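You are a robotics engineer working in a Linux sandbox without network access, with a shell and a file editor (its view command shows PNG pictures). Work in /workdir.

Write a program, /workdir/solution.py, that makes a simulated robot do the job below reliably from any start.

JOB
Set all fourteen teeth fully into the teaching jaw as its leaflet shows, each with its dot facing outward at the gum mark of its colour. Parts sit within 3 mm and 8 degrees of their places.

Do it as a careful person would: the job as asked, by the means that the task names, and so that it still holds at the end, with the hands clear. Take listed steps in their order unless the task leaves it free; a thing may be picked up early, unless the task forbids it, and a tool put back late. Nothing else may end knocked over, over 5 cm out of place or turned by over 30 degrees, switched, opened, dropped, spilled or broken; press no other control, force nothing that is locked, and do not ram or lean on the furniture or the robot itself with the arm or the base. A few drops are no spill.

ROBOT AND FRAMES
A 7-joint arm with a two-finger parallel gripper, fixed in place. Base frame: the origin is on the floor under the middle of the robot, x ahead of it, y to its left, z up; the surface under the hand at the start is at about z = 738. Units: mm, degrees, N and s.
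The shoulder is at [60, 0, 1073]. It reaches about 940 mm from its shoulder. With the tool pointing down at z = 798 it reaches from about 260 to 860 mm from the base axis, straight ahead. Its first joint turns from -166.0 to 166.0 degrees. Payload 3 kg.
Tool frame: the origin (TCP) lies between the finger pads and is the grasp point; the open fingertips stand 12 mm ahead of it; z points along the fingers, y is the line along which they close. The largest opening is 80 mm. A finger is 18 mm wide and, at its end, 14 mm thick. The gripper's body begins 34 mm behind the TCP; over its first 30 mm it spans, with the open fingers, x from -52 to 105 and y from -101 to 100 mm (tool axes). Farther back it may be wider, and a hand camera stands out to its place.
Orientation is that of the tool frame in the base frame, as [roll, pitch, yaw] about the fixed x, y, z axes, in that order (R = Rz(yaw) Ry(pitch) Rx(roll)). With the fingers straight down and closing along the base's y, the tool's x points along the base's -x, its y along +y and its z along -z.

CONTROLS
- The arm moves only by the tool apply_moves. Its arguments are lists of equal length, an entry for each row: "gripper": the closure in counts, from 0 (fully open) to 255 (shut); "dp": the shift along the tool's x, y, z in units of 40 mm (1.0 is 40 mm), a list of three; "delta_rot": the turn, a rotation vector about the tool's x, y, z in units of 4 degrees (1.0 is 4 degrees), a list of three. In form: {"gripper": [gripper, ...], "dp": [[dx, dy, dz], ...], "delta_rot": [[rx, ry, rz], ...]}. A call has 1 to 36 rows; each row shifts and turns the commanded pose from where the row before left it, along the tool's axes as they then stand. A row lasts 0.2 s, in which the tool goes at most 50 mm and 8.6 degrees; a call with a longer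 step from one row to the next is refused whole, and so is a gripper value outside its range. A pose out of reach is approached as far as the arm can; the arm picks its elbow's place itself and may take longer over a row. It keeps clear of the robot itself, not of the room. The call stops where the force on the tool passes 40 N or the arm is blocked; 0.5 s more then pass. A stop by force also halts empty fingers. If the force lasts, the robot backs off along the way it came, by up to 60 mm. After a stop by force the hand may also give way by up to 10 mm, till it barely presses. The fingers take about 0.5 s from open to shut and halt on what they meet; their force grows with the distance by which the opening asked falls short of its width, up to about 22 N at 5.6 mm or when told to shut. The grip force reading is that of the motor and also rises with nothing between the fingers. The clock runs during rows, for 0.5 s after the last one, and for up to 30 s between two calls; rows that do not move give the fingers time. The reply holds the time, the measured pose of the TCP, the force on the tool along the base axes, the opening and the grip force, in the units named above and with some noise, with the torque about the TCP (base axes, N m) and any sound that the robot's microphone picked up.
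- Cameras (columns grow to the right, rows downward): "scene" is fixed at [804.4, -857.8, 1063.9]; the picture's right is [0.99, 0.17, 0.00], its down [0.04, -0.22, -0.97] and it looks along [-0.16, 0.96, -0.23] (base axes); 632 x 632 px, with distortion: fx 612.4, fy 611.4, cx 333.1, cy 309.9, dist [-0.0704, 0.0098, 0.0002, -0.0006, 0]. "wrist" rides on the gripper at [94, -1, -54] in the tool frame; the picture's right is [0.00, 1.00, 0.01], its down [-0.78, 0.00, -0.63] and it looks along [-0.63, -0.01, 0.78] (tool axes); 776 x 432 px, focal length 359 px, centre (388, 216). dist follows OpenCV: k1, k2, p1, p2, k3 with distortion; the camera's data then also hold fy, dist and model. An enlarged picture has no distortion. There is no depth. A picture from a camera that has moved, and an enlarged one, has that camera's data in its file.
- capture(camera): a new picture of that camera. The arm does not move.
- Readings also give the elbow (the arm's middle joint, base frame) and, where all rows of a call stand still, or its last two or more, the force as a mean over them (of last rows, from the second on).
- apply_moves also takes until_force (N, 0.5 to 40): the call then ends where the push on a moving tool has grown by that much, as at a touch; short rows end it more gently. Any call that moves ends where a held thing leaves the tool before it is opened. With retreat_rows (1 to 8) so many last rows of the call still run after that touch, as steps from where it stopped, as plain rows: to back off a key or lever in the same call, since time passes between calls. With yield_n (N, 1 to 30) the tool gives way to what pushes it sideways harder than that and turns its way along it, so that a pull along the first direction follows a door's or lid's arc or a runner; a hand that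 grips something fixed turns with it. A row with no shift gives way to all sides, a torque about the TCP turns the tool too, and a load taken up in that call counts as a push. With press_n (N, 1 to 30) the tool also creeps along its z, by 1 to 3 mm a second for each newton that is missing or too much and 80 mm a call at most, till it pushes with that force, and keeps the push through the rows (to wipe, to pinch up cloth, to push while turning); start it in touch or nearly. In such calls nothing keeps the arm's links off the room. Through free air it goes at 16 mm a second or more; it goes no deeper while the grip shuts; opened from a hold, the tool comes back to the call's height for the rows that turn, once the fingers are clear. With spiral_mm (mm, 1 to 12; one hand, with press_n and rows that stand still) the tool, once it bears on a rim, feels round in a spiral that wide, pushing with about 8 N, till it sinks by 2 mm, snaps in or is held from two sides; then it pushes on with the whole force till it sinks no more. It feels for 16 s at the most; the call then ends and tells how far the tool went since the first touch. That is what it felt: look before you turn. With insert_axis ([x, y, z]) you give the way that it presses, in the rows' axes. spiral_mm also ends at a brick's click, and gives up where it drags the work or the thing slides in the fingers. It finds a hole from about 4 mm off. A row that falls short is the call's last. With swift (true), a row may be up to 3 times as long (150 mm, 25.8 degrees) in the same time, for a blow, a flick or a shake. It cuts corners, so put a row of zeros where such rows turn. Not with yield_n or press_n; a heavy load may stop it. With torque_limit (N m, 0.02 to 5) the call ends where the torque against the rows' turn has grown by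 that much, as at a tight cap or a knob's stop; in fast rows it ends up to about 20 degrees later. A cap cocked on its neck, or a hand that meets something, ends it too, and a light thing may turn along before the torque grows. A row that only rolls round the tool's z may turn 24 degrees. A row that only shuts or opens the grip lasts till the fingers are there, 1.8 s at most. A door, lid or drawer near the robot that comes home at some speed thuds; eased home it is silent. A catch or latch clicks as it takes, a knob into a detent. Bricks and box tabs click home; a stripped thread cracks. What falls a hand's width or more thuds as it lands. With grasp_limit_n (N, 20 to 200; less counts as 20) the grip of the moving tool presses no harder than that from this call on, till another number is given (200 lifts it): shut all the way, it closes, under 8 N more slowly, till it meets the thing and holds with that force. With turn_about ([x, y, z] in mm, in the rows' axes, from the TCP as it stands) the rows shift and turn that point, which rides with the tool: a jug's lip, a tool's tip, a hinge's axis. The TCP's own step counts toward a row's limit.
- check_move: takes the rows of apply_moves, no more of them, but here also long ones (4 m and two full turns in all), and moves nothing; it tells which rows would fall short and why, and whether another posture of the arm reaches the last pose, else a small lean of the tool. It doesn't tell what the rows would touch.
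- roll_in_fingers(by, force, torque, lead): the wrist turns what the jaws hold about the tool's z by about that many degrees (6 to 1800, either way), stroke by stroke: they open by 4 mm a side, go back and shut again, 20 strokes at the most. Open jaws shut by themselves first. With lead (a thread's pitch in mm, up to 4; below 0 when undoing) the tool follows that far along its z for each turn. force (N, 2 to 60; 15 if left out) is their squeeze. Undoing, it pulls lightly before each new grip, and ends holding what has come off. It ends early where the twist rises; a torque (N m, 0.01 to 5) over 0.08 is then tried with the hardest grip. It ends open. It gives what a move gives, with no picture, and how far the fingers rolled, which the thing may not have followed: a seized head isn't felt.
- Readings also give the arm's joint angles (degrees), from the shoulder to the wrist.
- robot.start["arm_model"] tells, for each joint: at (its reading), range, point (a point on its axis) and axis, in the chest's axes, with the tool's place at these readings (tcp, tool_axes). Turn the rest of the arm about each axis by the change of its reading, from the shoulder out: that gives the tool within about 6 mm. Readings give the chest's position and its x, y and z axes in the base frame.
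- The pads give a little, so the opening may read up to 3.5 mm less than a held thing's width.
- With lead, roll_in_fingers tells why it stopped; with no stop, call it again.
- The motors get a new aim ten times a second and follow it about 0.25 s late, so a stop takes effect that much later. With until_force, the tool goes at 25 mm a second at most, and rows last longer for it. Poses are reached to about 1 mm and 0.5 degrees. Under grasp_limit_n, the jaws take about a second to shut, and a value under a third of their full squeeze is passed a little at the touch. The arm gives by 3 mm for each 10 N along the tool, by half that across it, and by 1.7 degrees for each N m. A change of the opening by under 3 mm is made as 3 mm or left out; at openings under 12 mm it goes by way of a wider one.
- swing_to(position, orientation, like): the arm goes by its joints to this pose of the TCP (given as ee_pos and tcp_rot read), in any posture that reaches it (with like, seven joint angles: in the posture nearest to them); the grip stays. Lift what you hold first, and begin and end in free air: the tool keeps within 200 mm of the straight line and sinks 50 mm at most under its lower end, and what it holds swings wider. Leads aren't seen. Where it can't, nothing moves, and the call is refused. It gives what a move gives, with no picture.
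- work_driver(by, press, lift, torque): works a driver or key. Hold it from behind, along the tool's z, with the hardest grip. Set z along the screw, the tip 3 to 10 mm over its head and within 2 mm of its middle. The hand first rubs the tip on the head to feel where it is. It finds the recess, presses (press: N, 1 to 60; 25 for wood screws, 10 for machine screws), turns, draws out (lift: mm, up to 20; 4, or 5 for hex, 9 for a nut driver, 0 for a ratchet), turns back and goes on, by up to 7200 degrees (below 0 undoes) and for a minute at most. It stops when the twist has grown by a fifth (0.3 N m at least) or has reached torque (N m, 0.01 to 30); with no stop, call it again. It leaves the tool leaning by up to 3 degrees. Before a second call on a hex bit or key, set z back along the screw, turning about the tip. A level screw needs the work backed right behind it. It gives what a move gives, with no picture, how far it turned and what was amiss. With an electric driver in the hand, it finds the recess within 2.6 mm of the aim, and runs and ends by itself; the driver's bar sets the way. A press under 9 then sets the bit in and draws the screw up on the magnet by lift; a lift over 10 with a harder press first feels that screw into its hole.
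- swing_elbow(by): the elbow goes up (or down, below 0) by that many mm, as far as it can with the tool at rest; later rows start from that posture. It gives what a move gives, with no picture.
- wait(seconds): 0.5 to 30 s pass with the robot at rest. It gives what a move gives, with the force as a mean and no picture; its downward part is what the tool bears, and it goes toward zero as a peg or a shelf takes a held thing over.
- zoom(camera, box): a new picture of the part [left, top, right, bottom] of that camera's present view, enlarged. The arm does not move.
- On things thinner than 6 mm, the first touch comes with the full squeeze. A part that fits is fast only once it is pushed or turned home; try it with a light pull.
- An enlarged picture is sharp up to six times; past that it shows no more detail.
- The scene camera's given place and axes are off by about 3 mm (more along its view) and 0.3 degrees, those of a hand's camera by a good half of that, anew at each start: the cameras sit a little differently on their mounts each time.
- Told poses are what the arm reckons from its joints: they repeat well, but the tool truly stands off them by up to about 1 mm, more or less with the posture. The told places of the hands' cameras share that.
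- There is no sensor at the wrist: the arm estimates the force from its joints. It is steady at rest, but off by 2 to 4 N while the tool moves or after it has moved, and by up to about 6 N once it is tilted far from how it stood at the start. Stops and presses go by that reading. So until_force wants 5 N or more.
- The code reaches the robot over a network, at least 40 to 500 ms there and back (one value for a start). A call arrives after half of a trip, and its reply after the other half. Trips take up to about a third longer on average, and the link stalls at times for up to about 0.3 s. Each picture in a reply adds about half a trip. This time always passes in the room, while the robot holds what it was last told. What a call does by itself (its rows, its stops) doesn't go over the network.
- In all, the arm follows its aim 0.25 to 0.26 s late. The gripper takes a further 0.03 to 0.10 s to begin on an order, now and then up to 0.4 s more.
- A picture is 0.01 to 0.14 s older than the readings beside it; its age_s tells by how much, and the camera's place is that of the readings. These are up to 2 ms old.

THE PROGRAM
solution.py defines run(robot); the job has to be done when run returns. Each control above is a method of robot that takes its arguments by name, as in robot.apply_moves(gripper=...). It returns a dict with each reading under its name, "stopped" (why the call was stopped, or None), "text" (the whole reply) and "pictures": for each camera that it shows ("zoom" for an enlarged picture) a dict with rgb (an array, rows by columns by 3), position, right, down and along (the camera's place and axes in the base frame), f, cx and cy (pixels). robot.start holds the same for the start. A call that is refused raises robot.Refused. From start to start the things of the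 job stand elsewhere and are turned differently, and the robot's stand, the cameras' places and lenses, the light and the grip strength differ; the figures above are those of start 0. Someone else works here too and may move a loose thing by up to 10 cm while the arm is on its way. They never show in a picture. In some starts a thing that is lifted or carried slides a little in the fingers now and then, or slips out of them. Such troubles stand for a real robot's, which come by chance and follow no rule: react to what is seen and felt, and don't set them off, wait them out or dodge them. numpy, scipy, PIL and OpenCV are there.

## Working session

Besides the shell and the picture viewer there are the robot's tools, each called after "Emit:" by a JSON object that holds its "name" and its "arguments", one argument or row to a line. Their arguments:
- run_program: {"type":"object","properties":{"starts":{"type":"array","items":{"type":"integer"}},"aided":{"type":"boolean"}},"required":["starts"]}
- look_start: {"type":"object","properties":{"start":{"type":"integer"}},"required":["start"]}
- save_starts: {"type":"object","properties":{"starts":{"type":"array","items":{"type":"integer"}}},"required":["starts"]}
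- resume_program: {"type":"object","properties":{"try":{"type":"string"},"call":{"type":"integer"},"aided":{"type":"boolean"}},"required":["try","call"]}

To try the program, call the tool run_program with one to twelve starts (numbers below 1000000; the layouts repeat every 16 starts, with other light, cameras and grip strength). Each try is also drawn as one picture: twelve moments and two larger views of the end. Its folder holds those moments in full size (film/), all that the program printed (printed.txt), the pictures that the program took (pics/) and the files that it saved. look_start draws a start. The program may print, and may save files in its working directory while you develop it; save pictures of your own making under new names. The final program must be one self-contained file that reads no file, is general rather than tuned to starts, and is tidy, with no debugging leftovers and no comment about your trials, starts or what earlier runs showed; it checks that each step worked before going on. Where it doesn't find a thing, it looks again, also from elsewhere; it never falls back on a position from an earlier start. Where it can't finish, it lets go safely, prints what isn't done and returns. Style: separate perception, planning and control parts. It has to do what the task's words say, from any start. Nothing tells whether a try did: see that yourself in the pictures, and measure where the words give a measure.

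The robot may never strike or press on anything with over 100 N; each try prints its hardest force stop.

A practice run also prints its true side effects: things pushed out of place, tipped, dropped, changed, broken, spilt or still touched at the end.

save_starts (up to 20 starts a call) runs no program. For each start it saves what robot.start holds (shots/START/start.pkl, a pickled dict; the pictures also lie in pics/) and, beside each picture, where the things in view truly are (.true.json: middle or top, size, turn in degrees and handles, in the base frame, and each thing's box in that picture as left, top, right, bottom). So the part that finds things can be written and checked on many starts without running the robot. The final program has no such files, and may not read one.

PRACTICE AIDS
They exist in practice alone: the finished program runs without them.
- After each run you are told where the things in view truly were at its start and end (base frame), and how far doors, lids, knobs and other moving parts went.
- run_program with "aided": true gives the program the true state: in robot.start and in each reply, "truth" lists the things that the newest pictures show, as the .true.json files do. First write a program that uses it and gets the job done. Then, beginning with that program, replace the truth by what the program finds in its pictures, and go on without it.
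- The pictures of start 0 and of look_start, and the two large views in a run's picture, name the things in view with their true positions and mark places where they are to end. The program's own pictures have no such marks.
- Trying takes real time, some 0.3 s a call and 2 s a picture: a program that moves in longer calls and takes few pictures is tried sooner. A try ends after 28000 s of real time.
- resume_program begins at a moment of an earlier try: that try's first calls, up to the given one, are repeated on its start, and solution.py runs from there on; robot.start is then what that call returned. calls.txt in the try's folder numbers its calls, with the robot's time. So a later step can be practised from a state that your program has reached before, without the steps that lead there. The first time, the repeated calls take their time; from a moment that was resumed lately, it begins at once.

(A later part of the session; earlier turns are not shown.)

```bash
cd /workdir && cat src/p9*
```

```text
# =============================================================================================
# Control: the arm and its camera
# =============================================================================================


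class Setback(Exception):
    """A step did not work out."""


class Arm:
    def __init__(self, robot):
        self.robot, self.reading, self.closure = robot, robot.start, 0
        self.linkage = Linkage(robot.start)
        self.lens = View(robot.start["pictures"]["wrist"])
        self.camera = Camera(inverse(self.pose) @ self.lens.pose, self.lens.size / 2 / self.lens.f)
        self.correction, self.gains = np.eye(4), np.ones(3)

    @property
    def pose(self):
        return make_pose(self.reading["ee_pos"], Rotation.from_euler("xyz", self.reading["tcp_rot"], degrees=True).as_matrix())

    @property
    def joints(self):
        return np.array(self.reading["joint angles"])

    @property
    def gap(self):
        return self.reading["finger_gap"]

    @property
    def shut(self):
        return self.gap < 4

    def _call(self, control, **arguments):
        try:
            return control(**arguments)
        except self.robot.Refused as refusal:
            raise Setback(f"the robot refused: {refusal}") from refusal

    def _rows(self, poses):
        steps = [inverse(a) @ b for a, b in zip([self.pose] + poses, poses)]
        return dict(gripper=[self.closure] * len(steps), dp=[(step[:3, 3] / 40).tolist() for step in steps],
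                    delta_rot=[(turn_vector(step[:3, :3]) / 4).tolist() for step in steps])

    def follow(self, poses, **options):
        """Moves through poses and lets the arm settle; False if it was stopped."""
        poses = poses + poses[-1:] * 2
        while poses:
            poses = self.linkage.paced(self.joints, [self.pose] + poses) or in_rows([self.pose] + poses)
            self.reading = self._call(self.robot.apply_moves, **self._rows(poses[:36]), **options)
            if self.reading["stopped"]:
                return False
            poses = poses[36:]
        return True

    def slide(self, goal, step=20.0, **options):
        return self.follow(even_steps(self.pose, goal, step, 4), **options)

    def press(self, force, rows, **options):
        """Pushes straight down."""
        self.reading = self._call(self.robot.apply_moves, **self._rows([self.pose] * rows), press_n=force,
                                  insert_axis=(-self.pose[2, :3]).tolist(), **options)

    def aim_gap(self, gap):
        """Sets the opening that the fingers take in the next move."""
        self.closure = int(np.clip(round(255 * (1 - gap / 80)), 0, 255))

    def set_gap(self, gap):
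        self.aim_gap(gap)
        self.follow([self.pose] * 2)

    def reaches(self, poses, slack=2.0):
        """Whether the joints can follow a way, and the arm keeps clear of itself on it."""
        if self.linkage.paced(self.joints, [self.pose] + poses, slack) is None:
            return False
        chosen = np.unique(np.linspace(0, len(poses) - 1, 24).round().astype(int))
        try:
            verdict = self.robot.check_move(**self._rows([poses[index] for index in chosen]))
        except self.robot.Refused:
            return False
        return "row" not in str(verdict.get("would fall short"))

    def straighten(self):
        """Takes out the elbow's sideways drift, which builds up as the hand turns to and fro, as far as the robot will."""
        place = dict(position=self.reading["ee_pos"], orientation=self.reading["tcp_rot"])
        for joints in self.linkage.straightening(self.joints) if abs(self.joints[2]) > 20 else ():
            try:
                self.reading = self.robot.swing_to(**place, like=joints.tolist())
            except self.robot.Refused:
                return
            if self.reading["stopped"]:
                raise Setback(f"the arm {self.reading['stopped']}")

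    def view_of(self, picture, tool, gap):
        return View(picture, self.correction, self.gains, tool, gap)

    def look(self, point=None, half=None):
        """A picture from the hand camera: all that it sees, or enlarged to half mm around a point."""
        middle = extent = self.lens.size / 2
        if half:
            x, y, z = apply(inverse(self.pose @ self.camera.mount @ self.correction), point)
            extent = extent * np.clip(half * self.lens.f / z / extent[1], 1 / 6, 1)
            middle = np.clip(middle + self.lens.f * np.array([x, y]) / z, extent, self.lens.size - extent)
        box = np.clip([middle - extent, middle + extent], 0, self.lens.size).ravel().tolist()
        return self.view_of(self._call(self.robot.zoom, camera="wrist", box=box)["pictures"]["zoom"], self.pose, self.gap)


# =============================================================================================
# Control: looking around
# =============================================================================================

TOLD_SURFACE = 738.0
CLEAR_HEIGHT = 305.0


class Scout:
    """Moves the hand about, and keeps what is known of the table, the jaw and the teeth."""

    def __init__(self, arm):
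        self.arm = arm
        self.jaw = self.table = self.shapes = None
        self.teeth = []
        self.held = self.grasp = None
        self.surveys = 0

    def room(self, without=None):
        return Room(self.table, self.jaw, [tooth for tooth in self.teeth if tooth not in (without, self.held)])

    def seated(self, kind=None):
        return [tooth for tooth in self.teeth if tooth.side and kind in (None, tooth.kind)]

    def loose(self, kind=None):
        return [tooth for tooth in self.teeth if not tooth.side and kind in (None, tooth.kind)]

    def missing(self):
        """The names of the teeth that the jaw still lacks."""
        return [kind.name for kind in KINDS for _ in range(2 - len(self.seated(kind)))]

    @property
    def front(self):
        return bearing(-self.table.frame[:3, 1])

    def way_to(self, goal):
        """A free way to a tool pose that the arm can follow, or None."""
        gap, load = (self.grasp.width, apply(self.grasp.held, self.held.shape.points)) if self.held else (80, None)
        way = route(self.room(), self.arm.pose, goal, gap, load)
        return way if way and self.arm.reaches(way) else None

    def travel(self, way):
        if way is None:
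            raise Setback("there is no free way")
        if not self.held:
            self.arm.aim_gap(80)
        arrived = self.arm.follow(way)
        if self.held and self.arm.shut:
            raise self.lose(self.held, "has slipped out of the fingers")
        if not arrived:
            raise Setback(f"the arm {self.arm.reading['stopped']}")

    def _look_from_above(self, point, heading, surface):
        """A view from a height that clears the stands, wherever they are."""
        radius = np.clip(length(point[:2]), 380, 740)
        goal = make_pose(radius * towards(bearing(point)) + UP * (surface + CLEAR_HEIGHT), down(heading))
        risen = shifted(self.arm.pose, UP * max(goal[2, 3] - self.arm.pose[2, 3], 0))
        self.travel([risen] + between(risen, goal))
        self.arm.straighten()
        return self.arm.look()

    def look_from(self, tools, point=None, half=None):
        """A view from the first of some tool poses that the arm can get to, or None."""
        for way in filter(None, map(self.way_to, itertools.islice(tools, 25))):
            self.travel(way)
            self.arm.straighten()
            return self.arm.look(point, half)
        return None

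    def look_over(self, point, heading, half=None):
        return self.look_from(viewpoints(self.room(), self.arm.camera, self.arm.pose, point, heading, 290), point, half)

    def look_at(self, tooth, heading):
        tools = viewpoints(self.room(without=tooth), self.arm.camera, self.arm.pose, tooth.middle, heading, 210)
        return self.look_from(tools, tooth.middle, 44)

    def _first_sight(self):
        """Looks where the scene camera shows something pink, then all around, till it sees the jaw."""
        level, start = TOLD_SURFACE + GUM_HEIGHT, self.arm.robot.start
        around = [620 * towards(angle) for angle in (30, 55, 5, -20, -45)]
        for place in pink_places(View(start["pictures"]["scene"]), level)[:2] + around:
            view = self._look_from_above(place - 130 * towards(bearing(place)), bearing(place) + 180, TOLD_SURFACE)
            jaw = detect_jaw(view, level)
            if jaw is not None:
                return view, jaw
        raise Setback("the teaching jaw is nowhere to be seen")

    def _calibrate(self, views):
        """Fits the jaw and the camera's mount to some views, and returns these corrected."""
        sightings = []
        for view in views:
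            jaw, seen = track_jaw(view, self.jaw, 22, view.fingers, 6, stretch=True)
            if jaw is not None:
                sightings.append(track_jaw(view, jaw, 2, view.fingers, 6, stretch=True)[1] or seen)
        if len(sightings) < 2:
            raise Setback("the jaw is not where it was first seen")
        jaw, correction, misfit = calibrate(sightings, self.jaw)
        if misfit > 1.0:
            raise Setback("the views of the jaw disagree")
        self.jaw, self.arm.correction = jaw, correction
        return [self.arm.view_of(view.picture, view.tool, view.gap) for view in views]

    def explore(self):
        """Finds the jaw, maps the table from above, and calibrates the camera on closer views of the jaw."""
        first, self.jaw = self._first_sight()
        self.arm.gains = white_gains([first, self.arm.look(self.jaw.place(PLATE_MIDDLE), 20)], self.jaw)
        views = [self.arm.view_of(first.picture, first.tool, first.gap)]
        frame = table_frame(views, surfaces(views, self.jaw), self.jaw)
        front = bearing(-frame[:3, 1])
        views += [self._look_from_above(apply(frame, (x, -110, 0)), front, self.jaw.table) for x in (170, 380, -170, -380)]
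        views = self._calibrate(views)
        self.table = Table(views, self.jaw)
        close = [self.look_from(jaw_viewpoints(self.room(), self.arm.camera, front + swing, pitch))
                 for swing, pitch in ((-90, -20), (-90, 30), (0, 0), (90, 30), (90, -20))]
        self.table = Table(self._calibrate(views + [view for view in close if view])[:len(views)], self.jaw)
        self.shapes = {kind: ToothShape(kind, self.jaw.scale) for kind in KINDS}

    def _update_teeth(self, views):
        """Adds the loose teeth that some views show. Of two fits in one place, the clearer or newer one counts."""
        fits = [(presence(fit), Tooth(shape, fit.pose)) for kind, shape in self.shapes.items() if len(self.seated(kind)) < 2
                for fit in find_teeth(shape, views, self.table, self.jaw, self.seated())]
        least = -0.04 * ((self.surveys - 1) % 4)
        found = [tooth for merit, tooth in sorted(fits, key=lambda entry: -entry[0]) if merit > least]
        teeth = self.seated()
        for tooth in found + self.loose():
            if len(self.seated(tooth.kind)) < 2 and all(length(tooth.middle - other.middle) > 14 for other in teeth):
                teeth.append(tooth)
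        self.teeth = teeth

    def lose(self, tooth, how):
        """Forgets a tooth that is not where it was believed to be."""
        self.teeth.remove(tooth)
        self.held = None
        return Setback(f"a {tooth.kind.name} {how}")

    def survey(self):
        """Looks along the whole table both ways, each time from somewhat other places."""
        along, offset = bearing(self.table.frame[:3, 0]), (0, 50, -50)[self.surveys % 3]
        swing = (25, 5, 50, -15)[self.surveys % 4]
        self.surveys += 1
        points = [self.table.middle_line(x + offset) + UP * 20 for x in range(-400, 561, 160)]
        points = [point for point in points if length(point[:2]) < 950]
        stations = [(point, along + 180 + swing) for point in points] + [(point, along - swing) for point in points[::-1]]
        self._update_teeth(list(filter(None, itertools.starmap(self.look_over, stations))))

    def take_stock(self):
        self.survey()
        if any(len(self.loose(kind)) < 2 for kind in KINDS):
            self.survey()

    def survey_around(self, point):
        views = [self.look_over(np.r_[point[:2], self.table.z + 20], self.front + swing) for swing in (-80, -25, 30, 85)]
        self._update_teeth([view for view in views if view])

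    def hidden_from(self, view, tooth):
        others = [other.points for other in self.teeth if other is not tooth]
        return covered(view, gum_pieces(self.jaw) + others, tooth.middle)

    def _next_heading(self, tooth, views):
        """Where to look from next: toward the dot, from a new side, and without turning far."""
        facing = bearing(-tooth.pose[:3, 1]) if tilt_of(tooth.pose) < 20 else bearing(-tooth.pose[:3, 2])
        taken = [bearing(view.eye - tooth.middle) for view in views]

        def cost(heading):
            turning = abs(twist_of(make_pose(tooth.middle, down(heading))) - twist_of(self.arm.pose))
            return abs(wrap(heading - facing)) + turning / 4 + sum(5 * max(70 - abs(wrap(heading - other)), 0) for other in taken)

        return min(range(0, 360, 10), key=cost)

    def inspect(self, tooth):
        """Looks at a tooth from several sides till its pose is certain, and returns the views."""
        views, merit = [], 0.0
        for _ in range(5):
            views += filter(None, [self.look_at(tooth, self._next_heading(tooth, views))])
            if len(views) > 1:
                hidden = [self.hidden_from(view, tooth) for view in views]
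                fits = locate(tooth.shape, tooth.middle, 15, views, hidden, self.table.z)
                merit = presence(fits[0]) if fits else -1
                if merit < -0.12:
                    break
                tooth.pose = fits[0].pose
                if merit > 0.18 and (lead_of(fits) > 0.1 or not is_upright(tooth.pose)):
                    break
        if merit < -0.04:
            raise self.lose(tooth, "is not where it was")
        return views

    def socket_fit(self, tooth, view):
        """The fit of a tooth in its socket, or None if the view doesn't show it there."""
        others = [other for other in self.seated() if other is not tooth]
        fit = view and fit_seated(tooth.shape, tooth.pose, view, others)
        return fit if fit and presence(fit) > -0.05 else None

    def jaw_in(self, view):
        """The jaw as one view places it, or None if it shows no marks about where they were."""
        seen = find_marks(view, self.jaw, 4, covered(view, [tooth.points for tooth in self.teeth]))
        offsets = view.on_level(seen.pixels, self.jaw.pose[2, 3]) - self.jaw.place(MARKS[seen.marks])
        if not len(offsets) or np.median(length(offsets)) > 2.5:
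            return None
        return Jaw(shifted(self.jaw.pose, np.median(offsets, 0)), self.jaw.scale)

    def find_jaw_again(self):
        """Looks for the jaw around its last place, and takes the seated teeth along with it."""
        level = self.jaw.pose[2, 3]
        for swing in (0, -50, 50, -100, 100):
            view = self.look_over(self.jaw.pose[:3, 3], self.front + swing)
            jaw = view and (track_jaw(view, self.jaw, 8, view.fingers, 6)[0] or detect_jaw(view, level, self.jaw.scale))
            if jaw:
                self.jaw = jaw
                for tooth in self.seated():
                    tooth.pose = jaw.seat(tooth.kind, tooth.side)
                return
        raise Setback("the jaw is not to be seen")


# =============================================================================================
# Control: the job
# =============================================================================================

OVER_SEAT, OVER_TABLE = 54.0, 18.0
MOST_SETBACKS = 25


class Fitter:
    """Takes the teeth to their sockets."""

    def __init__(self, arm, scout):
        self.arm, self.scout = arm, scout
        self.setbacks, self.trouble_spot = 0, None

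    def _plan(self, tooth, avoid):
        """The first plan that the arm can follow from end to end, or None."""
        room = self.scout.room(without=tooth)
        for grasp, places in Planner(room, tooth, avoid).options(tooth.pose):
            approach = self.scout.way_to(hover_over(grasp.tool, tooth.points))
            for goal, side in places if approach else ():
                release = goal @ inverse(grasp.held)
                over = shifted(release, UP * (OVER_SEAT * room.jaw.scale if side else OVER_TABLE))
                carry = route(room, grasp.tool, over, grasp.width, apply(grasp.held, tooth.shape.points))
                if carry and self.arm.reaches(approach + [grasp.tool] + carry + [release], slack=0.5):
                    return Plan(approach, grasp, goal, side)
        return None

    def _pick(self, tooth, plan, views):
        """Grips a tooth, after a last look at it."""
        arm, scout, grasp = self.arm, self.scout, plan.grasp
        scout.travel(plan.approach)
        views = views + [arm.look(tooth.middle, 36)]
        hidden = [scout.hidden_from(view, tooth) for view in views]
        if not still_there(tooth.shape, tooth.pose, views[-1], hidden[-1]):
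            raise scout.lose(tooth, "has been moved")
        pose = settle(tooth.shape, tooth.pose, views, hidden, (2, 1.2, 0.7))
        tool = shifted(grasp.tool, apply(pose, tooth.shape.middle) - tooth.middle)
        arm.set_gap(grasp.opening)
        if not arm.slide(tool, until_force=12) and arm.pose[2, 3] > tool[2, 3] + 3:
            raise Setback(f"the fingers met something beside a {tooth.kind.name}")
        held = inverse(arm.pose) @ tool @ grasp.held
        held[1, 3] = grasp.held[1, 3]
        arm.set_gap(0)
        if abs(arm.gap + PAD_GIVE - grasp.width) > 5:
            raise Setback(f"the fingers did not close on the {tooth.kind.name}")
        scout.held, scout.grasp = tooth, Grasp(arm.pose, held, arm.gap + PAD_GIVE, grasp.opening)

    def _carry(self, goal, trust):
        """Brings the held tooth to a pose, sees how it sits in the fingers, and returns the tool's pose in its frame."""
        arm, scout, tooth = self.arm, self.scout, self.scout.held
        scout.travel(scout.way_to(goal @ inverse(scout.grasp.held)))
        guess = arm.pose @ scout.grasp.held
        tooth.pose = fit_held(tooth.shape, guess, arm.look(apply(guess, UP * tooth.shape.root_length), 30), scout.room().teeth, trust)
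        scout.grasp = scout.grasp._replace(tool=arm.pose, held=inverse(arm.pose) @ tooth.pose)
        return inverse(scout.grasp.held)

    def _let_go(self, opening):
        self.arm.set_gap(opening)
        self.scout.held = None
        self.arm.slide(shifted(self.arm.pose, UP * 48))

    def _set_down(self, goal):
        tooth, grip = self.scout.held, self._carry(shifted(goal, UP * OVER_TABLE), trust=0.4)
        if self.arm.slide(shifted(goal, UP * 8) @ grip, until_force=10):
            self.arm.slide(shifted(goal, -UP * 1.5) @ grip, 1.5, until_force=8)
        self._let_go(self.scout.grasp.opening)
        tooth.pose = goal

    def _push_home(self, side, trust):
        """One try at putting the held tooth into its socket; False if it is still out of it and in the fingers."""
        arm, scout, kind = self.arm, self.scout, self.scout.held.kind
        over, depth = UP * OVER_SEAT * scout.jaw.scale, SOCKET_DEPTH * scout.jaw.scale
        grip = self._carry(shifted(scout.jaw.seat(kind, side), over), trust)
        jaw = scout.jaw_in(arm.look())
        if jaw is None:
            scout.find_jaw_again()
            jaw, grip = scout.jaw, self._carry(shifted(scout.jaw.seat(kind, side), over), trust)
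        home = jaw.seat(kind, side) @ grip
        arm.slide(shifted(home, 0.94 * over))
        if arm.slide(shifted(home, UP * (depth + 4)), until_force=10):
            arm.slide(shifted(home, -UP * 1.5), 2.0, until_force=12)
            if 1.0 < arm.pose[2, 3] - home[2, 3] < depth - 2:
                arm.press(15, 10, yield_n=3)
        rise = arm.pose[2, 3] - home[2, 3]
        if rise < depth / 2 or arm.shut:
            return True
        arm.slide(shifted(arm.pose, over - UP * rise), 8)
        return False

    def _press_down(self, tooth, rise):
        """Pushes a tooth that stands proud home with the shut fingers."""
        top = tooth.pose[:3, 3] + UP * (tooth.shape.height + rise + 45)
        tools = [make_pose(top, down(bearing(way * tooth.pose[:3, 0]))) for way in (1, -1)]
        self.scout.travel(next(filter(None, map(self.scout.way_to, tools)), None))
        self.arm.set_gap(0)
        self.arm.slide(shifted(self.arm.pose, -UP * (35 + rise)), 2.0, until_force=12)
        self._let_go(0)

    def confirm(self, tooth, view=None):
        """Makes sure that a tooth sits fully in its socket."""
        for swing in (0, 50, -50, 0):
            fit = self.scout.socket_fit(tooth, view or self.scout.look_at(tooth, bearing(-tooth.pose[:3, 1]) + swing))
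            if is_home(tooth, fit):
                return
            if fit:
                self._press_down(tooth, fit.pose[2, 3] - tooth.pose[2, 3])
            view = None
        raise self.scout.lose(tooth, "is not home in its socket")

    def _insert(self, side):
        scout, tooth = self.scout, self.scout.held
        if not any(self._push_home(side, trust) for trust in (1, 0, 0)):
            raise Setback(f"the {tooth.kind.name} does not go in")
        self._let_go(scout.grasp.width + RELEASE)
        tooth.pose, tooth.side = scout.jaw.seat(tooth.kind, side), side
        self.confirm(tooth, self.arm.look(apply(tooth.pose, UP * 30 * scout.jaw.scale), 34))

    def _advance(self, tooth, avoid=None):
        """Takes a tooth one step on: into its socket, or to a place from where it can go there."""
        views = self.scout.inspect(tooth)
        plan = self._plan(tooth, avoid)
        if plan is None:
            return False
        self._pick(tooth, plan, views)
        if plan.side:
            self._insert(plan.side)
        else:
            self._set_down(plan.goal)
        return True

    def _make_room(self, tooth):
        """Moves the nearest other tooth that can be moved away from one that can't be got at."""
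        others = sorted(self.scout.loose(), key=lambda other: length(other.middle - tooth.middle))[1:]
        if not any(self._advance(other, tooth.middle) for other in others if length(other.middle - tooth.middle) < 140):
            raise Setback(f"there is no way to take the {tooth.kind.name}")

    def free_hand(self):
        """Sets down what the hand holds, and lifts the hand clear."""
        arm, scout = self.arm, self.scout
        if scout.held:
            planner = Planner(scout.room(), scout.held)
            for upright in (True, False):
                for goal in itertools.islice(planner.set_downs(scout.grasp, upright), 20):
                    if scout.way_to(shifted(goal, UP * OVER_TABLE) @ inverse(scout.grasp.held)):
                        self._set_down(goal)
                        return
            arm.slide(shifted(arm.pose, UP * (scout.table.z + 15 - arm.pose[2, 3])), 4, until_force=8)
        if scout.held or arm.pose[2, 3] < scout.table.z + 90:
            self._let_go(arm.gap + RELEASE)

    def _recover(self):
        """After a setback, frees the hand and sees how things stand now."""
        self.free_hand()
        self.scout.find_jaw_again()
        self.scout.survey_around(self.trouble_spot)
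        self.trouble_spot = None

    def _note(self, setback, tooth):
        print(f"Setback: {setback}.")
        self.setbacks += 1
        self.trouble_spot = self.arm.pose[:3, 3] if tooth is None or self.arm.closure else tooth.middle

    def fit_pair(self, kind):
        """Carries out one step of the leaflet."""
        scout, searches = self.scout, 0
        for _ in range(20):
            if len(scout.seated(kind)) == 2 or self.setbacks > MOST_SETBACKS:
                return
            tooth = None
            try:
                if self.trouble_spot is not None:
                    self._recover()
                tooth = min(scout.loose(kind), default=None,
                            key=lambda tooth: length(tooth.middle - self.arm.pose[:3, 3]) + 10 * tilt_of(tooth.pose))
                if tooth is None:
                    if searches == 3:
                        return
                    searches += 1
                    scout.survey()
                elif not self._advance(tooth):
                    self._make_room(tooth)
            except Setback as setback:
                self._note(setback, tooth)

    def review(self):
        """Looks the jaw over from three sides, and takes a closer look at each tooth that is not clearly home."""
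        scout = self.scout
        doubtful, tooth = scout.seated(), None
        try:
            scout.find_jaw_again()
            for swing in (-70, 70, 0):
                view = scout.look_over(scout.jaw.pose[:3, 3], scout.front + swing, 105 * scout.jaw.scale)
                doubtful = [tooth for tooth in doubtful if not is_home(tooth, scout.socket_fit(tooth, view))]
            for tooth in doubtful:
                self.confirm(tooth)
        except Setback as setback:
            self._note(setback, tooth)


def attempt(step, tries):
    """Whether a step works out within so many tries."""
    for _ in range(tries):
        try:
            step()
            return True
        except Setback as setback:
            print(f"Setback: {setback}.")
    return False


def run(robot):
    arm = Arm(robot)
    scout = Scout(arm)
    fitter = Fitter(arm, scout)
    if attempt(scout.explore, 3):
        attempt(scout.take_stock, 2)
        for _ in range(2):
            if scout.missing():
                for kind in KINDS:
                    fitter.fit_pair(kind)
                attempt(fitter.free_hand, 3)
                fitter.review()
    print(f"Not done; not in the jaw: {', '.join(scout.missing())}." if scout.missing() else "All fourteen teeth are home.")
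```

```bash
cd /workdir && cat src/p7* src/p8*
```

```text
# =============================================================================================
# Planning: reach and clearance
# =============================================================================================

SHOULDER = np.array([60.0, 0.0, 1073.0])
UPPER_ARM, FOREARM, WRIST_BACK, WRIST_SIDE, STRETCH = 326.6, 392.8, 207.0, 88.0, 710.0
TWIST_RANGE = (70.0, 380.0)
ROW_STEP, JOINT_STEP = (45.0, 8.3), 11.0

Posture = namedtuple("Posture", "wrist outward stretch bend")

# The hand behind the fingers as rounded boxes in the tool frame: low, high, radius.
HAND = (((-21, -102, -60), (21, 102, -34), 0), ((-30, -102, -112), (30, 102, -60), 0),
        ((-52, -17, -86), (-30, 17, -43), 0), ((30, -6, -100), (80, 6, -65), 0),
        ((89, -8, -65), (89, 8, -65), 19), ((-26, -80, -132), (26, 80, -132), 20),
        ((0, 0, -250), (0, 0, -165), 58))


def down(heading):
    """The axes of a tool that points straight down, with its camera toward a heading."""
    return np.stack([towards(heading), towards(heading - 90), -UP], 1)


def posture(position, pointing):
    """How the arm stands, elbow up, for a place of the TCP and a direction of the fingers."""
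    knuckle = position - WRIST_BACK * pointing - SHOULDER
    radial = forearm = unit(knuckle * (1, 1, 0))
    across = np.eye(3) - np.outer(pointing, pointing)
    for _ in range(3):
        outward = unit(across @ (forearm + (0.3 + max(-2 * forearm @ across @ radial, 0)) * radial))
        wrist = knuckle - WRIST_SIDE * outward
        stretch, line = length(wrist), unit(wrist)
        cosine = min((stretch ** 2 + FOREARM ** 2 - UPPER_ARM ** 2) / (2 * stretch * FOREARM), 1.0)
        forearm = cosine * line - np.sqrt(1 - cosine ** 2) * unit(UP - line[2] * line)
    return Posture(SHOULDER + wrist, outward, stretch, np.degrees(np.arctan2(forearm @ outward, forearm @ pointing)))


def twist_of(tool, stance=None):
    """The hand's turn on the wrist, counted without a jump across the last joint's range."""
    x, y, _ = (stance or posture(tool[:3, 3], tool[:3, 2])).outward @ tool[:3, :3]
    return (bearing((x, y)) - 45) % 360 + 45


def twisted_tool(position, pointing, twist):
    x = turn(-pointing * twist) @ posture(position, pointing).outward
    return make_pose(position, np.stack([x, np.cross(pointing, x), pointing], 1))


def strain(tool):
    """A cost that grows toward the limits of the arm, and is infinite beyond them."""
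    stance = posture(tool[:3, 3], tool[:3, 2])
    twist = twist_of(tool, stance)
    spare = np.array([(STRETCH - stance.stretch) / 30, (stance.stretch - 190) / 40, stance.bend / 25,
                      (twist - TWIST_RANGE[0]) / 20, (TWIST_RANGE[1] - twist) / 20, (length(tool[:2, 3]) - 310) / 40])
    return np.inf if spare.min() < 0 else 15 * np.sum(np.maximum(1 - spare, 0) ** 2)


class Linkage:
    """The arm's joints. Along a way the robot turns them as little as it can, so their course can be foretold."""

    def __init__(self, start):
        model, chest = start["arm_model"], make_pose(start["chest position"], np.transpose(start["chest axes"]))
        self.axes, self.pivots = unit(model["axis"] @ chest[:3, :3].T), apply(chest, model["point"])
        self.at, self.tool = np.array(model["at"]), chest @ make_pose(model["tcp"], np.transpose(model["tool_axes"]))
        # The wide margin of the fifth joint keeps the wrist from turning over.
        self.low, self.high = np.transpose(model["range"]) + np.outer((1, -1), (9, 6, 9, 4, 41, 9, 7))

    def forward(self, joints):
        """The tool's pose, and how it changes with each joint."""
        frame, axes, pivots = np.eye(4), [], []
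        for axis, pivot, angle in zip(self.axes, self.pivots, joints - self.at):
            axes.append(frame[:3, :3] @ axis)
            pivots.append(apply(frame, pivot))
            frame = frame @ turned(np.eye(4), turn(axis * angle), pivot)
        tool = frame @ self.tool
        return tool, np.c_[np.radians(np.cross(axes, tool[:3, 3] - pivots)), axes].T

    def solve(self, joints, goal, free=1):
        for _ in range(3):
            tool, jacobian = self.forward(joints)
            miss = np.r_[goal[:3, 3] - tool[:3, 3], turn_vector(goal[:3, :3] @ tool[:3, :3].T)]
            joints = joints + np.linalg.pinv(jacobian * free) @ miss
        return joints

    def excess(self, joints):
        """By how much each joint is nearer to its end than it should be."""
        return np.maximum(np.maximum(self.low - joints, joints - self.high), 0)

    def paced(self, joints, poses, slack=2.5):
        """A way, without its start, in rows that suit every joint; None if a joint would whirl or near its end."""
        rows, excess = poses[:1], self.excess(joints)
        for pose in in_rows(poses):
            before, joints = joints, self.solve(joints, pose)
            haste, excess = np.abs(joints - before).max() / JOINT_STEP, np.minimum(excess, self.excess(joints))
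            if haste > 4 or (self.excess(joints) > excess + slack).any():
                return None
            rows += even_steps(rows[-1], pose, *ROW_STEP, max(haste, 1))
        return rows[1:]

    def straightening(self, joints):
        """Postures, a little apart and all with the tool where it is, that bring the elbow upright."""
        tool, postures = self.forward(joints)[0], []
        for third in np.linspace(joints[2], 0, int(abs(joints[2]) / 3) + 2)[1:]:
            before, joints = joints, self.solve(np.r_[joints[:2], third, joints[3:]], tool, np.arange(7) != 2)
            if (self.excess(joints) > self.excess(before)).any() or np.abs(joints - before).max() > JOINT_STEP:
                break
            postures.append(joints)
        return postures[::-6][::-1]


def in_rows(poses):
    """A way, without its start, in steps that one row can make."""
    return [pose for a, b in zip(poses, poses[1:]) for pose in even_steps(a, b, *ROW_STEP)]


def box_points(low, high, step):
    return np.array(list(itertools.product(*(np.linspace(a, b, int(np.ceil((b - a) / step)) + 1)
                                             for a, b in zip(low, high)))))


def box_distances(points, boxes):
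    """For each box, its least distance from some points."""
    low, high = (np.array([box[end] for box in boxes], float)[:, None] for end in (0, 1))
    beyond = np.maximum(low - points, points - high)
    return (length(np.maximum(beyond, 0)) + np.minimum(beyond.max(2), 0)).min(1, initial=1e3)


def rim_points(half, z):
    points = box_points((-half[0], -half[1], z), (half[0], half[1], z), 5)
    return points[(np.abs(points[:, :2]) > np.subtract(half, 0.1)).any(1)]


HAND_POINTS, HAND_RADII = map(np.concatenate, zip(*(
    (points := box_points(low, high, 52), np.full(len(points), radius)) for low, high, radius in HAND)))


class Room:
    """All that the hand has to keep clear of: the table, the stands, the jaw, the racks and some teeth."""

    def __init__(self, table, jaw, teeth):
        self.table, self.jaw, self.teeth = table, jaw, teeth
        scale, sections = jaw.scale, gum_sections()
        self.slabs = [(shifted(jaw.pose, -UP * GUM_HEIGHT * scale), np.multiply(PLATE_HALF, scale), PLATE_HEIGHT * scale)]
        clouds = [jaw.place(ndimage.zoom(sections, (5, 4, 1), order=1).reshape(-1, 3))]
        for rack in table.racks:
            self.slabs.append((rack.pose, np.multiply(RACK_HALF, scale), scale * (RACK_HEIGHT if rack.overturned else RACK_PLATE)))
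            clouds += [apply(rack.pose, (rim_points([RACK_CUP_HALF] * 2, RACK_HEIGHT) + cup) * scale) for cup in RACK_CUPS]
        clouds += [apply(pose, rim_points(half, height)) for pose, half, height in self.slabs]
        self.points = np.vstack(clouds + [tooth.points[::2] for tooth in teeth])

    def floor(self, points):
        """The height of the table, or of the plate that lies on it, under some points."""
        heights = [height * (np.abs((points - pose[:3, 3]) @ pose[:3, :2]) < half).all(-1) for pose, half, height in self.slabs]
        return self.table.z + np.max(heights, 0)

    def finger_room(self, tool, gap):
        boxes = finger_boxes(gap)
        near = self.points[length(self.points - tool[:3, 3]) < gap / 2 + 65]
        return box_distances(apply(inverse(tool), near), boxes).min()

    def tip_room(self, tool, gap):
        tips = apply(tool, np.vstack([corners(*box) for box in finger_boxes(gap)[:2]]))
        return (tips[:, 2] - self.floor(tips)).min()

    def hand_room(self, tool):
        """The clearance of the hand behind the fingers; the stands, being less well known, count as nearer."""
        points = np.vstack([apply(tool, HAND_POINTS), posture(tool[:3, 3], tool[:3, 2]).wrist])
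        radii = np.r_[HAND_RADII, 72]
        room = (np.minimum(points[:, 2] - self.floor(points), self.table.stand_distance(points) - 5) - radii).min()
        if room > 0:
            near = apply(inverse(tool), self.points[self.points[:, 2] > (points[:, 2] - radii).min() - 25])
            near = near[(near[:, 2] < -10) & (np.abs(near[:, :2]) < 135).all(1)]
            room = min(room, (box_distances(near, HAND) - [radius for _, _, radius in HAND]).min())
        return room

    def cost(self, tool, gap, snug=False):
        """How awkward a pose is, infinite if it can't be taken. Snug fingers may graze seated teeth."""
        cost = strain(tool)
        for room, least, ample, weight in ((lambda: self.tip_room(tool, gap), 1.0, 2.0, 2),
                                           (lambda: self.hand_room(tool), 3.0, 15.0, 30),
                                           (lambda: self.finger_room(tool, gap) + 2.5 * snug, 1.2, 5.0, 30)):
            if cost < np.inf:
                spare = (room() - least) / (ample - least)
                cost += np.inf if spare < 0 else weight * max(1 - spare, 0) ** 2
        return cost

    def passable(self, tool, gap, load=None, margin=12.0):
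        """Whether the hand, and the points of a load in the tool frame, pass a pose with room to spare."""
        if posture(tool[:3, 3], tool[:3, 2]).stretch > STRETCH + 2 or self.hand_room(tool) < margin / 2:
            return False
        if load is not None:
            points = apply(tool, load)
            under = self.points[length((self.points - points.mean(0))[:, :2]) < 25 + margin]
            if points[:, 2].min() < under[:, 2].max(initial=self.floor(points).max()) + margin / 2:
                return False
        return min(self.tip_room(tool, gap), self.finger_room(tool, gap)) > margin

    def hides(self, eye, point):
        """Whether something stands in the line of sight."""
        way, offsets = unit(eye - point), self.points - point
        along = offsets @ way
        return ((along > 12) & (length(offsets - along[:, None] * way) < 6)).any()


def cheapest(options, extra_cost, limit=np.inf):
    """Yields (cost, item) for (base cost, item) options, cheapest first, working out as few extra costs as it can."""
    heap = [(cost, index, False, item) for index, (cost, item) in enumerate(options)]
    heapq.heapify(heap)
    while heap and heap[0][0] < limit:
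        cost, index, complete, item = heapq.heappop(heap)
        if complete:
            yield cost, item
        else:
            heapq.heappush(heap, (cost + extra_cost(item), index, True, item))


# =============================================================================================
# Planning: routes and viewpoints
# =============================================================================================

LEVELS = (70, 95, 120, 145, 180)


def between(start, goal, step=35.0):
    """Poses along a straight line, turning the way that the wrist can; the start is left out."""
    twists = twist_of(start), twist_of(goal)
    sweep = abs(twists[1] - twists[0]) + angle_between(start[:3, 2], goal[:3, 2])
    count = int(np.ceil(max(length(goal[:3, 3] - start[:3, 3]) / step, sweep / 7.5, 1)))
    mixes = [(start + (goal - start) * t, np.interp(t, (0, 1), twists)) for t in np.arange(1, count) / count]
    return [twisted_tool(mix[:3, 3], unit(mix[:3, 2]), twist) for mix, twist in mixes] + [goal]


def lowered(room, poses, start, goal, gap, load):
    """A way that takes a load no higher than the things under it call for."""
    def least_height(pose):
        height = pose[2, 3]
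        while height > room.table.z + LEVELS[0] + 5 and room.passable(shifted(pose, UP * (height - 10 - pose[2, 3])), gap, load, 16):
            height -= 10
        return height

    needed = ndimage.maximum_filter1d([start[2, 3] + 20, *map(least_height, poses), goal[2, 3]], 3)[1:-1]
    order = np.arange(len(poses))
    heights = (needed - 12 * np.abs(order[:, None] - order)).max(1)
    return [shifted(pose, UP * min(height - pose[2, 3], 0)) for pose, height in zip(poses, heights)]


def route(room, start, goal, gap, load=None):
    """Poses that lead up from the start, across and down to the goal, as low as is safe; None if there is no way."""
    table = room.table
    front = -table.frame[:3, 1]

    def drawn_back(pose, distance):
        x, y, _ = table.local(pose[:3, 3])
        return shifted(pose, front * max(y + distance - np.interp(x, table.xs, table.feet), 0))

    for margin, distance, height in itertools.product((12, 5), (0, 90, 140, 190), LEVELS):
        over = [shifted(pose, UP * max(table.z + height - pose[2, 3], 0)) for pose in (start, goal)]
        stops = [over[0], drawn_back(over[0], distance), drawn_back(over[1], distance), over[1]]
        for turning in (None, 1, 2):
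            way = list(stops)
            if turning:
                way.insert(2, make_pose(stops[turning][:3, 3], stops[3 - turning][:3, :3]))
            across = [pose for a, b in zip(way, way[1:]) if not np.allclose(a, b) for pose in between(a, b, 25)]
            if all(room.passable(pose, gap, load, margin) for pose in across[:-1]):
                across = over[:1] + across if load is None else lowered(room, over[:1] + across, start, goal, gap, load)
                return between(start, across[0]) + across[1:] + between(across[-1], goal)
    return None


Camera = namedtuple("Camera", "mount half_view")


def viewpoints(room, camera, start, target, heading, distance, radius=32.0):
    """Yields tool poses from which the hand camera sees a target, preferring to look from a heading."""
    outward, twist = unit((target - SHOULDER) * (1, 1, 0)), twist_of(start)
    options = []
    for swing, slope, lean, skew in itertools.product(range(-160, 181, 20), (47, 36, 58, 24), (0, 18, 34), (0, 25, -25)):
        axes = least_turn(-UP, np.tan(np.radians(lean)) * outward - UP) @ down(heading + swing + skew)
        eye = target + distance * unit(np.tan(np.radians(slope)) * towards(heading + swing) + UP)
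        cost = abs(swing) / 2 + (slope - 47) ** 2 / 15 + lean / 4 + abs(skew) / 5
        options.append((cost, make_pose(eye - axes @ camera.mount[:3, 3], axes)))

    def extra_cost(tool):
        x, y, z = apply(inverse(tool @ camera.mount), target)
        if z < 0 or ((np.abs([x, y]) + radius) / z > camera.half_view).any():
            return np.inf
        cost, eye = strain(tool), apply(tool, camera.mount[:3, 3])
        if cost == np.inf or not room.table.in_sight(eye, target) or not room.passable(tool, 80, margin=20):
            return np.inf
        return cost + 25 * room.hides(eye, target - UP * 10) + abs(twist_of(tool) - twist) / 20

    return (tool for _, tool in cheapest(options, extra_cost))


def jaw_viewpoints(room, camera, heading, pitch):
    """Yields tool poses of one orientation in which the camera aims at the jaw, the nearest first."""
    axes = down(heading) @ turn((0, pitch, 0))
    for distance in range(190, 400, 30):
        tool = make_pose(room.jaw.pose[:3, 3] - axes @ apply(camera.mount, UP * distance), axes)
        if tool[2, 3] > room.table.z + 115 and strain(tool) < np.inf and room.passable(tool, 80, margin=30):
            yield tool


def hover_over(tool, points):
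    """A tool pose raised till the fingertips are above some points."""
    return shifted(tool, UP * max(points[:, 2].max() + 27 - tool[2, 3], 25))


# =============================================================================================
# Planning: grasps, and where to take a tooth
# =============================================================================================

PAD_MIDDLE, PAD_GIVE = 3.0, 1.2
RELEASE = 6.0
EASY = 50.0

# held is the tooth's pose in the tool frame; goal is its pose when let go; side is None short of the jaw.
Grasp = namedtuple("Grasp", "tool held width opening")
Plan = namedtuple("Plan", "approach grasp goal side")


def is_upright(pose):
    return tilt_of(pose) < 1


class Planner:
    """Finds ways to take one tooth: into its socket if the grip allows, else to a better place on the table."""

    def __init__(self, room, tooth, avoid=None):
        self.room, self.shape, self.origin, self.avoid = room, tooth.shape, tooth.middle, avoid
        self.sides = {1, -1} - {other.side for other in room.teeth if other.kind is tooth.kind}

    def options(self, pose):
        """Yields grasps, the most direct first, each with the places (goal, side) that it can take the tooth to."""
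        if self.avoid is None:
            yield from self._into_jaw(pose, EASY)
        yield from self._onto_table(pose, upright=True)
        if self.avoid is None:
            yield from self._into_jaw(pose, np.inf)
        if not is_upright(pose):
            yield from self._onto_table(pose, upright=False)

    def _grips(self, pose, square):
        """(cost, closing heading, contact in the tooth's frame) of the ways to squeeze a tooth with level fingers."""
        first = bearing(pose[:3, 1]) if abs(pose[2, 2]) > 0.98 else bearing(pose[:3, 2]) + 90
        for heading in first + np.arange(0, 360, 15):
            x, y, z = np.abs(towards(heading) @ pose[:3, :3])
            askew, cornered = np.degrees(np.arcsin(min(z, 1))), 45 - abs(bearing((x, y)) - 45)
            if askew > 78 and not square:
                yield 25, heading, self.shape.middle
            elif askew < (12 if square else 31):
                heights = ((0, 28), (2, 31), (10, 34)) if pose[2, 2] > 0.8 else ((0, 28), (4, 24), (6, 32), (20, 17), (30, 9))
                for cost, height in heights:
                    yield cost + askew + 0.4 * cornered * abs(pose[2, 2]), heading, UP * height * self.shape.scale

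    def _grasp(self, pose, heading, pitch, roll, contact, aside, ahead, spare):
        """The grasp for one choice of the free values, or None if the pads would miss."""
        contact, axes = apply(pose, contact), down(heading + 90) @ turn((roll, 0, 0)) @ turn((0, pitch, 0))
        tool = make_pose(contact - axes @ (aside, 0, PAD_MIDDLE + ahead), axes)
        points = apply(inverse(tool) @ pose, self.shape.points)
        opening = min(2 * np.abs(points[np.abs(points[:, 0]) < 22, 1]).max() + spare, 79)
        tool = shifted(tool, UP * max(2 - self.room.tip_room(tool, opening), 0))
        held, contact = inverse(tool) @ pose, apply(inverse(tool), contact)
        if abs(held[1, 2]) < 0.7:
            held = turned(held, least_turn(held[:3, 2], held[:3, 2] * (1, 0, 1)), contact)
        points = apply(held, self.shape.points)
        on_pad = (np.abs(points[:, 0]) < 11) & (np.abs(points[:, 2] - PAD_MIDDLE) < 11)
        if abs(contact[0]) > 7 or contact[2] > 10 or not on_pad.any() or box_distances(points, HAND[:3]).min() < 2:
            return None
        return Grasp(tool, held, np.ptp(points[on_pad, 1]), opening)

    def _grasps(self, pose, grips, pitches, later_cost, limit=np.inf, rolls=(0,), aheads=(0,)):
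        """Yields the best grasp for each orientation, by their own cost and by that of what follows."""
        options = [(cost + pitch ** 2 / 60 + abs(roll) + 2 * abs(aside) + 3 * ahead + (14 - spare),
                    (heading, pitch, roll, contact, aside, ahead, spare))
                   for (cost, heading, contact), pitch, roll, aside, ahead, spare
                   in itertools.product(grips, pitches, rolls, (0, -4, 4), aheads, (14, 7))]
        taken = set()

        def extra_cost(choice):
            grasp = None if choice[:3] in taken else self._grasp(pose, *choice)
            cost = np.inf if grasp is None else self.room.cost(grasp.tool, grasp.opening)
            return cost if cost == np.inf else cost + later_cost(grasp)

        for _, choice in cheapest(options, extra_cost, limit):
            if choice[:3] not in taken:
                taken.add(choice[:3])
                yield self._grasp(pose, *choice)

    def _seating_cost(self, grasp, side):
        seat = self.room.jaw.seat(self.shape.kind, side)
        toward_teeth = grasp.held[0, 0] * side < 0
        across_jaw = apply(inverse(self.room.jaw.pose), self.origin)[0] * side < 0
        return self.room.cost(seat @ inverse(grasp.held), grasp.width + RELEASE, snug=True) + 4 * toward_teeth + 6 * across_jaw

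    def _into_jaw(self, pose, limit):
        """Between its neighbours a tooth can only be held by its outer and inner face."""
        def later_cost(grasp):
            return min((self._seating_cost(grasp, side) for side in self.sides), default=np.inf)

        if is_upright(pose):
            grips = [grip for grip in self._grips(pose, square=True) if abs(towards(grip[1]) @ pose[:3, 1]) > 0.99]
            for grasp in self._grasps(pose, grips, range(-30, 31, 6), later_cost, limit):
                sides = sorted((self._seating_cost(grasp, side), side) for side in self.sides)
                yield grasp, iter([(self.room.jaw.seat(self.shape.kind, side), side) for cost, side in sides if cost < np.inf])

    @cached_property
    def _spots(self):
        """(cost, point) of some free places on the table."""
        table = self.room.table
        points = table.grid[::6, ::6].reshape(-1, 3)
        points = points[(self.room.floor(points) == table.z) & (table.edge_distance(points) > 35)]
        clear = cKDTree(self.room.points[:, :2]).query(points[:, :2])[0] - self.shape.radius
        stand, radius = table.stand_distance(points), length(points[:, :2])
        costs = (30 * ramp(clear, 45, 10) + 30 * ramp(table.edge_distance(points), 130, 35) + 20 * ramp(stand, 100, 40)
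                 + 20 * ramp(radius, 700, 840) + 20 * ramp(radius, 520, 400)
                 + 0.03 * (length(points - self.origin) + length(points - self.room.jaw.pose[:3, 3])))
        costs[(clear < 10) | (stand < 40) | (radius < 380) | (radius > 840)] = np.inf
        if self.avoid is not None:
            costs[length(points - self.avoid) < 170] = np.inf
        spots = []
        while len(spots) < 10 and costs.min(initial=np.inf) < np.inf:
            spots.append((costs.min(), points[costs.argmin()]))
            costs[length(points - spots[-1][1]) < 40] = np.inf
        return spots

    def _resting(self, axes, spot):
        """The pose in which a tooth with these axes touches the table at a spot."""
        middle = axes @ self.shape.middle * (1, 1, 0)
        return make_pose(spot - middle - UP * (self.shape.points @ axes[2]).min(), axes)

    def _rest_axes(self, grasp, upright):
        """The axes, up to a turn about the vertical, with which a held tooth can be set on a bare table."""
        axes = grasp.tool[:3, :3] @ grasp.held[:3, :3]
        ways = [axes[:, 2]] if abs(axes[2, 2]) < 0.8 else [grasp.tool[:3, 0], -grasp.tool[:3, 0]]
        choices = [np.eye(3)] if upright else [least_turn(axes[:, 2], unit(way * (1, 1, 0)) + 0.08 * UP) @ axes for way in ways]
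        tips = np.vstack([corners(*box) for box in finger_boxes(grasp.opening)])
        tools = [self._resting(axes, np.zeros(3)) @ inverse(grasp.held) for axes in choices]
        rooms = [min((apply(tool, HAND_POINTS)[:, 2] - HAND_RADII).min(), 15 * apply(tool, tips)[:, 2].min()) for tool in tools]
        return choices[np.argmax(rooms)], max(rooms)

    def set_downs(self, grasp, upright):
        """Yields poses on the table in which a held tooth can be left, the easiest first, and no two alike."""
        axes, _ = self._rest_axes(grasp, upright)
        options = [(cost, (yaw, self._resting(turn(UP * yaw) @ axes, spot))) for cost, spot in self._spots for yaw in range(0, 360, 20)]
        taken = []

        def extra_cost(choice):
            goal = choice[1]
            tool = goal @ inverse(grasp.held)
            cost = self.room.cost(shifted(tool, UP), grasp.opening) + abs(twist_of(tool) - twist_of(grasp.tool)) / 40
            if upright and cost < np.inf:
                cost += min(self.room.cost(make_pose(goal[:3, 3] + UP * 31 * self.shape.scale, down(bearing(way * goal[:3, 0]))),
                                           2 * self.shape.radius + 14) for way in (1, -1))
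            return cost

        for _, (yaw, goal) in cheapest(options, extra_cost):
            if all(abs(wrap(yaw - other)) > 30 or length(goal[:3, 3] - place) > 100 for other, place in taken):
                taken.append((yaw, goal[:3, 3]))
                yield goal

    def _leads_on(self, goal):
        """Whether a tooth that is left in this pose can be taken a step further."""
        sequels = self._into_jaw(goal, EASY) if is_upright(goal) else self._onto_table(goal, upright=True)
        return self.avoid is not None or any(next(places, None) for _, places in sequels)

    def _onto_table(self, pose, upright):
        def later_cost(grasp):
            room = self._rest_axes(grasp, upright)[1]
            return np.inf if room < 4 else 30 * ramp(room, 15, 3) ** 2

        grips = list(self._grips(pose, square=upright))
        styles = [(range(-50, 51, 5), (0,), (0,))] + [(range(-48, 49, 12), (0, -9, 9, -18, 18), (0, 5))] * (not upright)
        for pitches, rolls, aheads in styles:
            for grasp in itertools.islice(self._grasps(pose, grips, pitches, later_cost, np.inf, rolls, aheads), 16):
                goals = itertools.islice(self.set_downs(grasp, upright), 16)
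                yield grasp, ((goal, None) for goal in goals if self._leads_on(goal))
```

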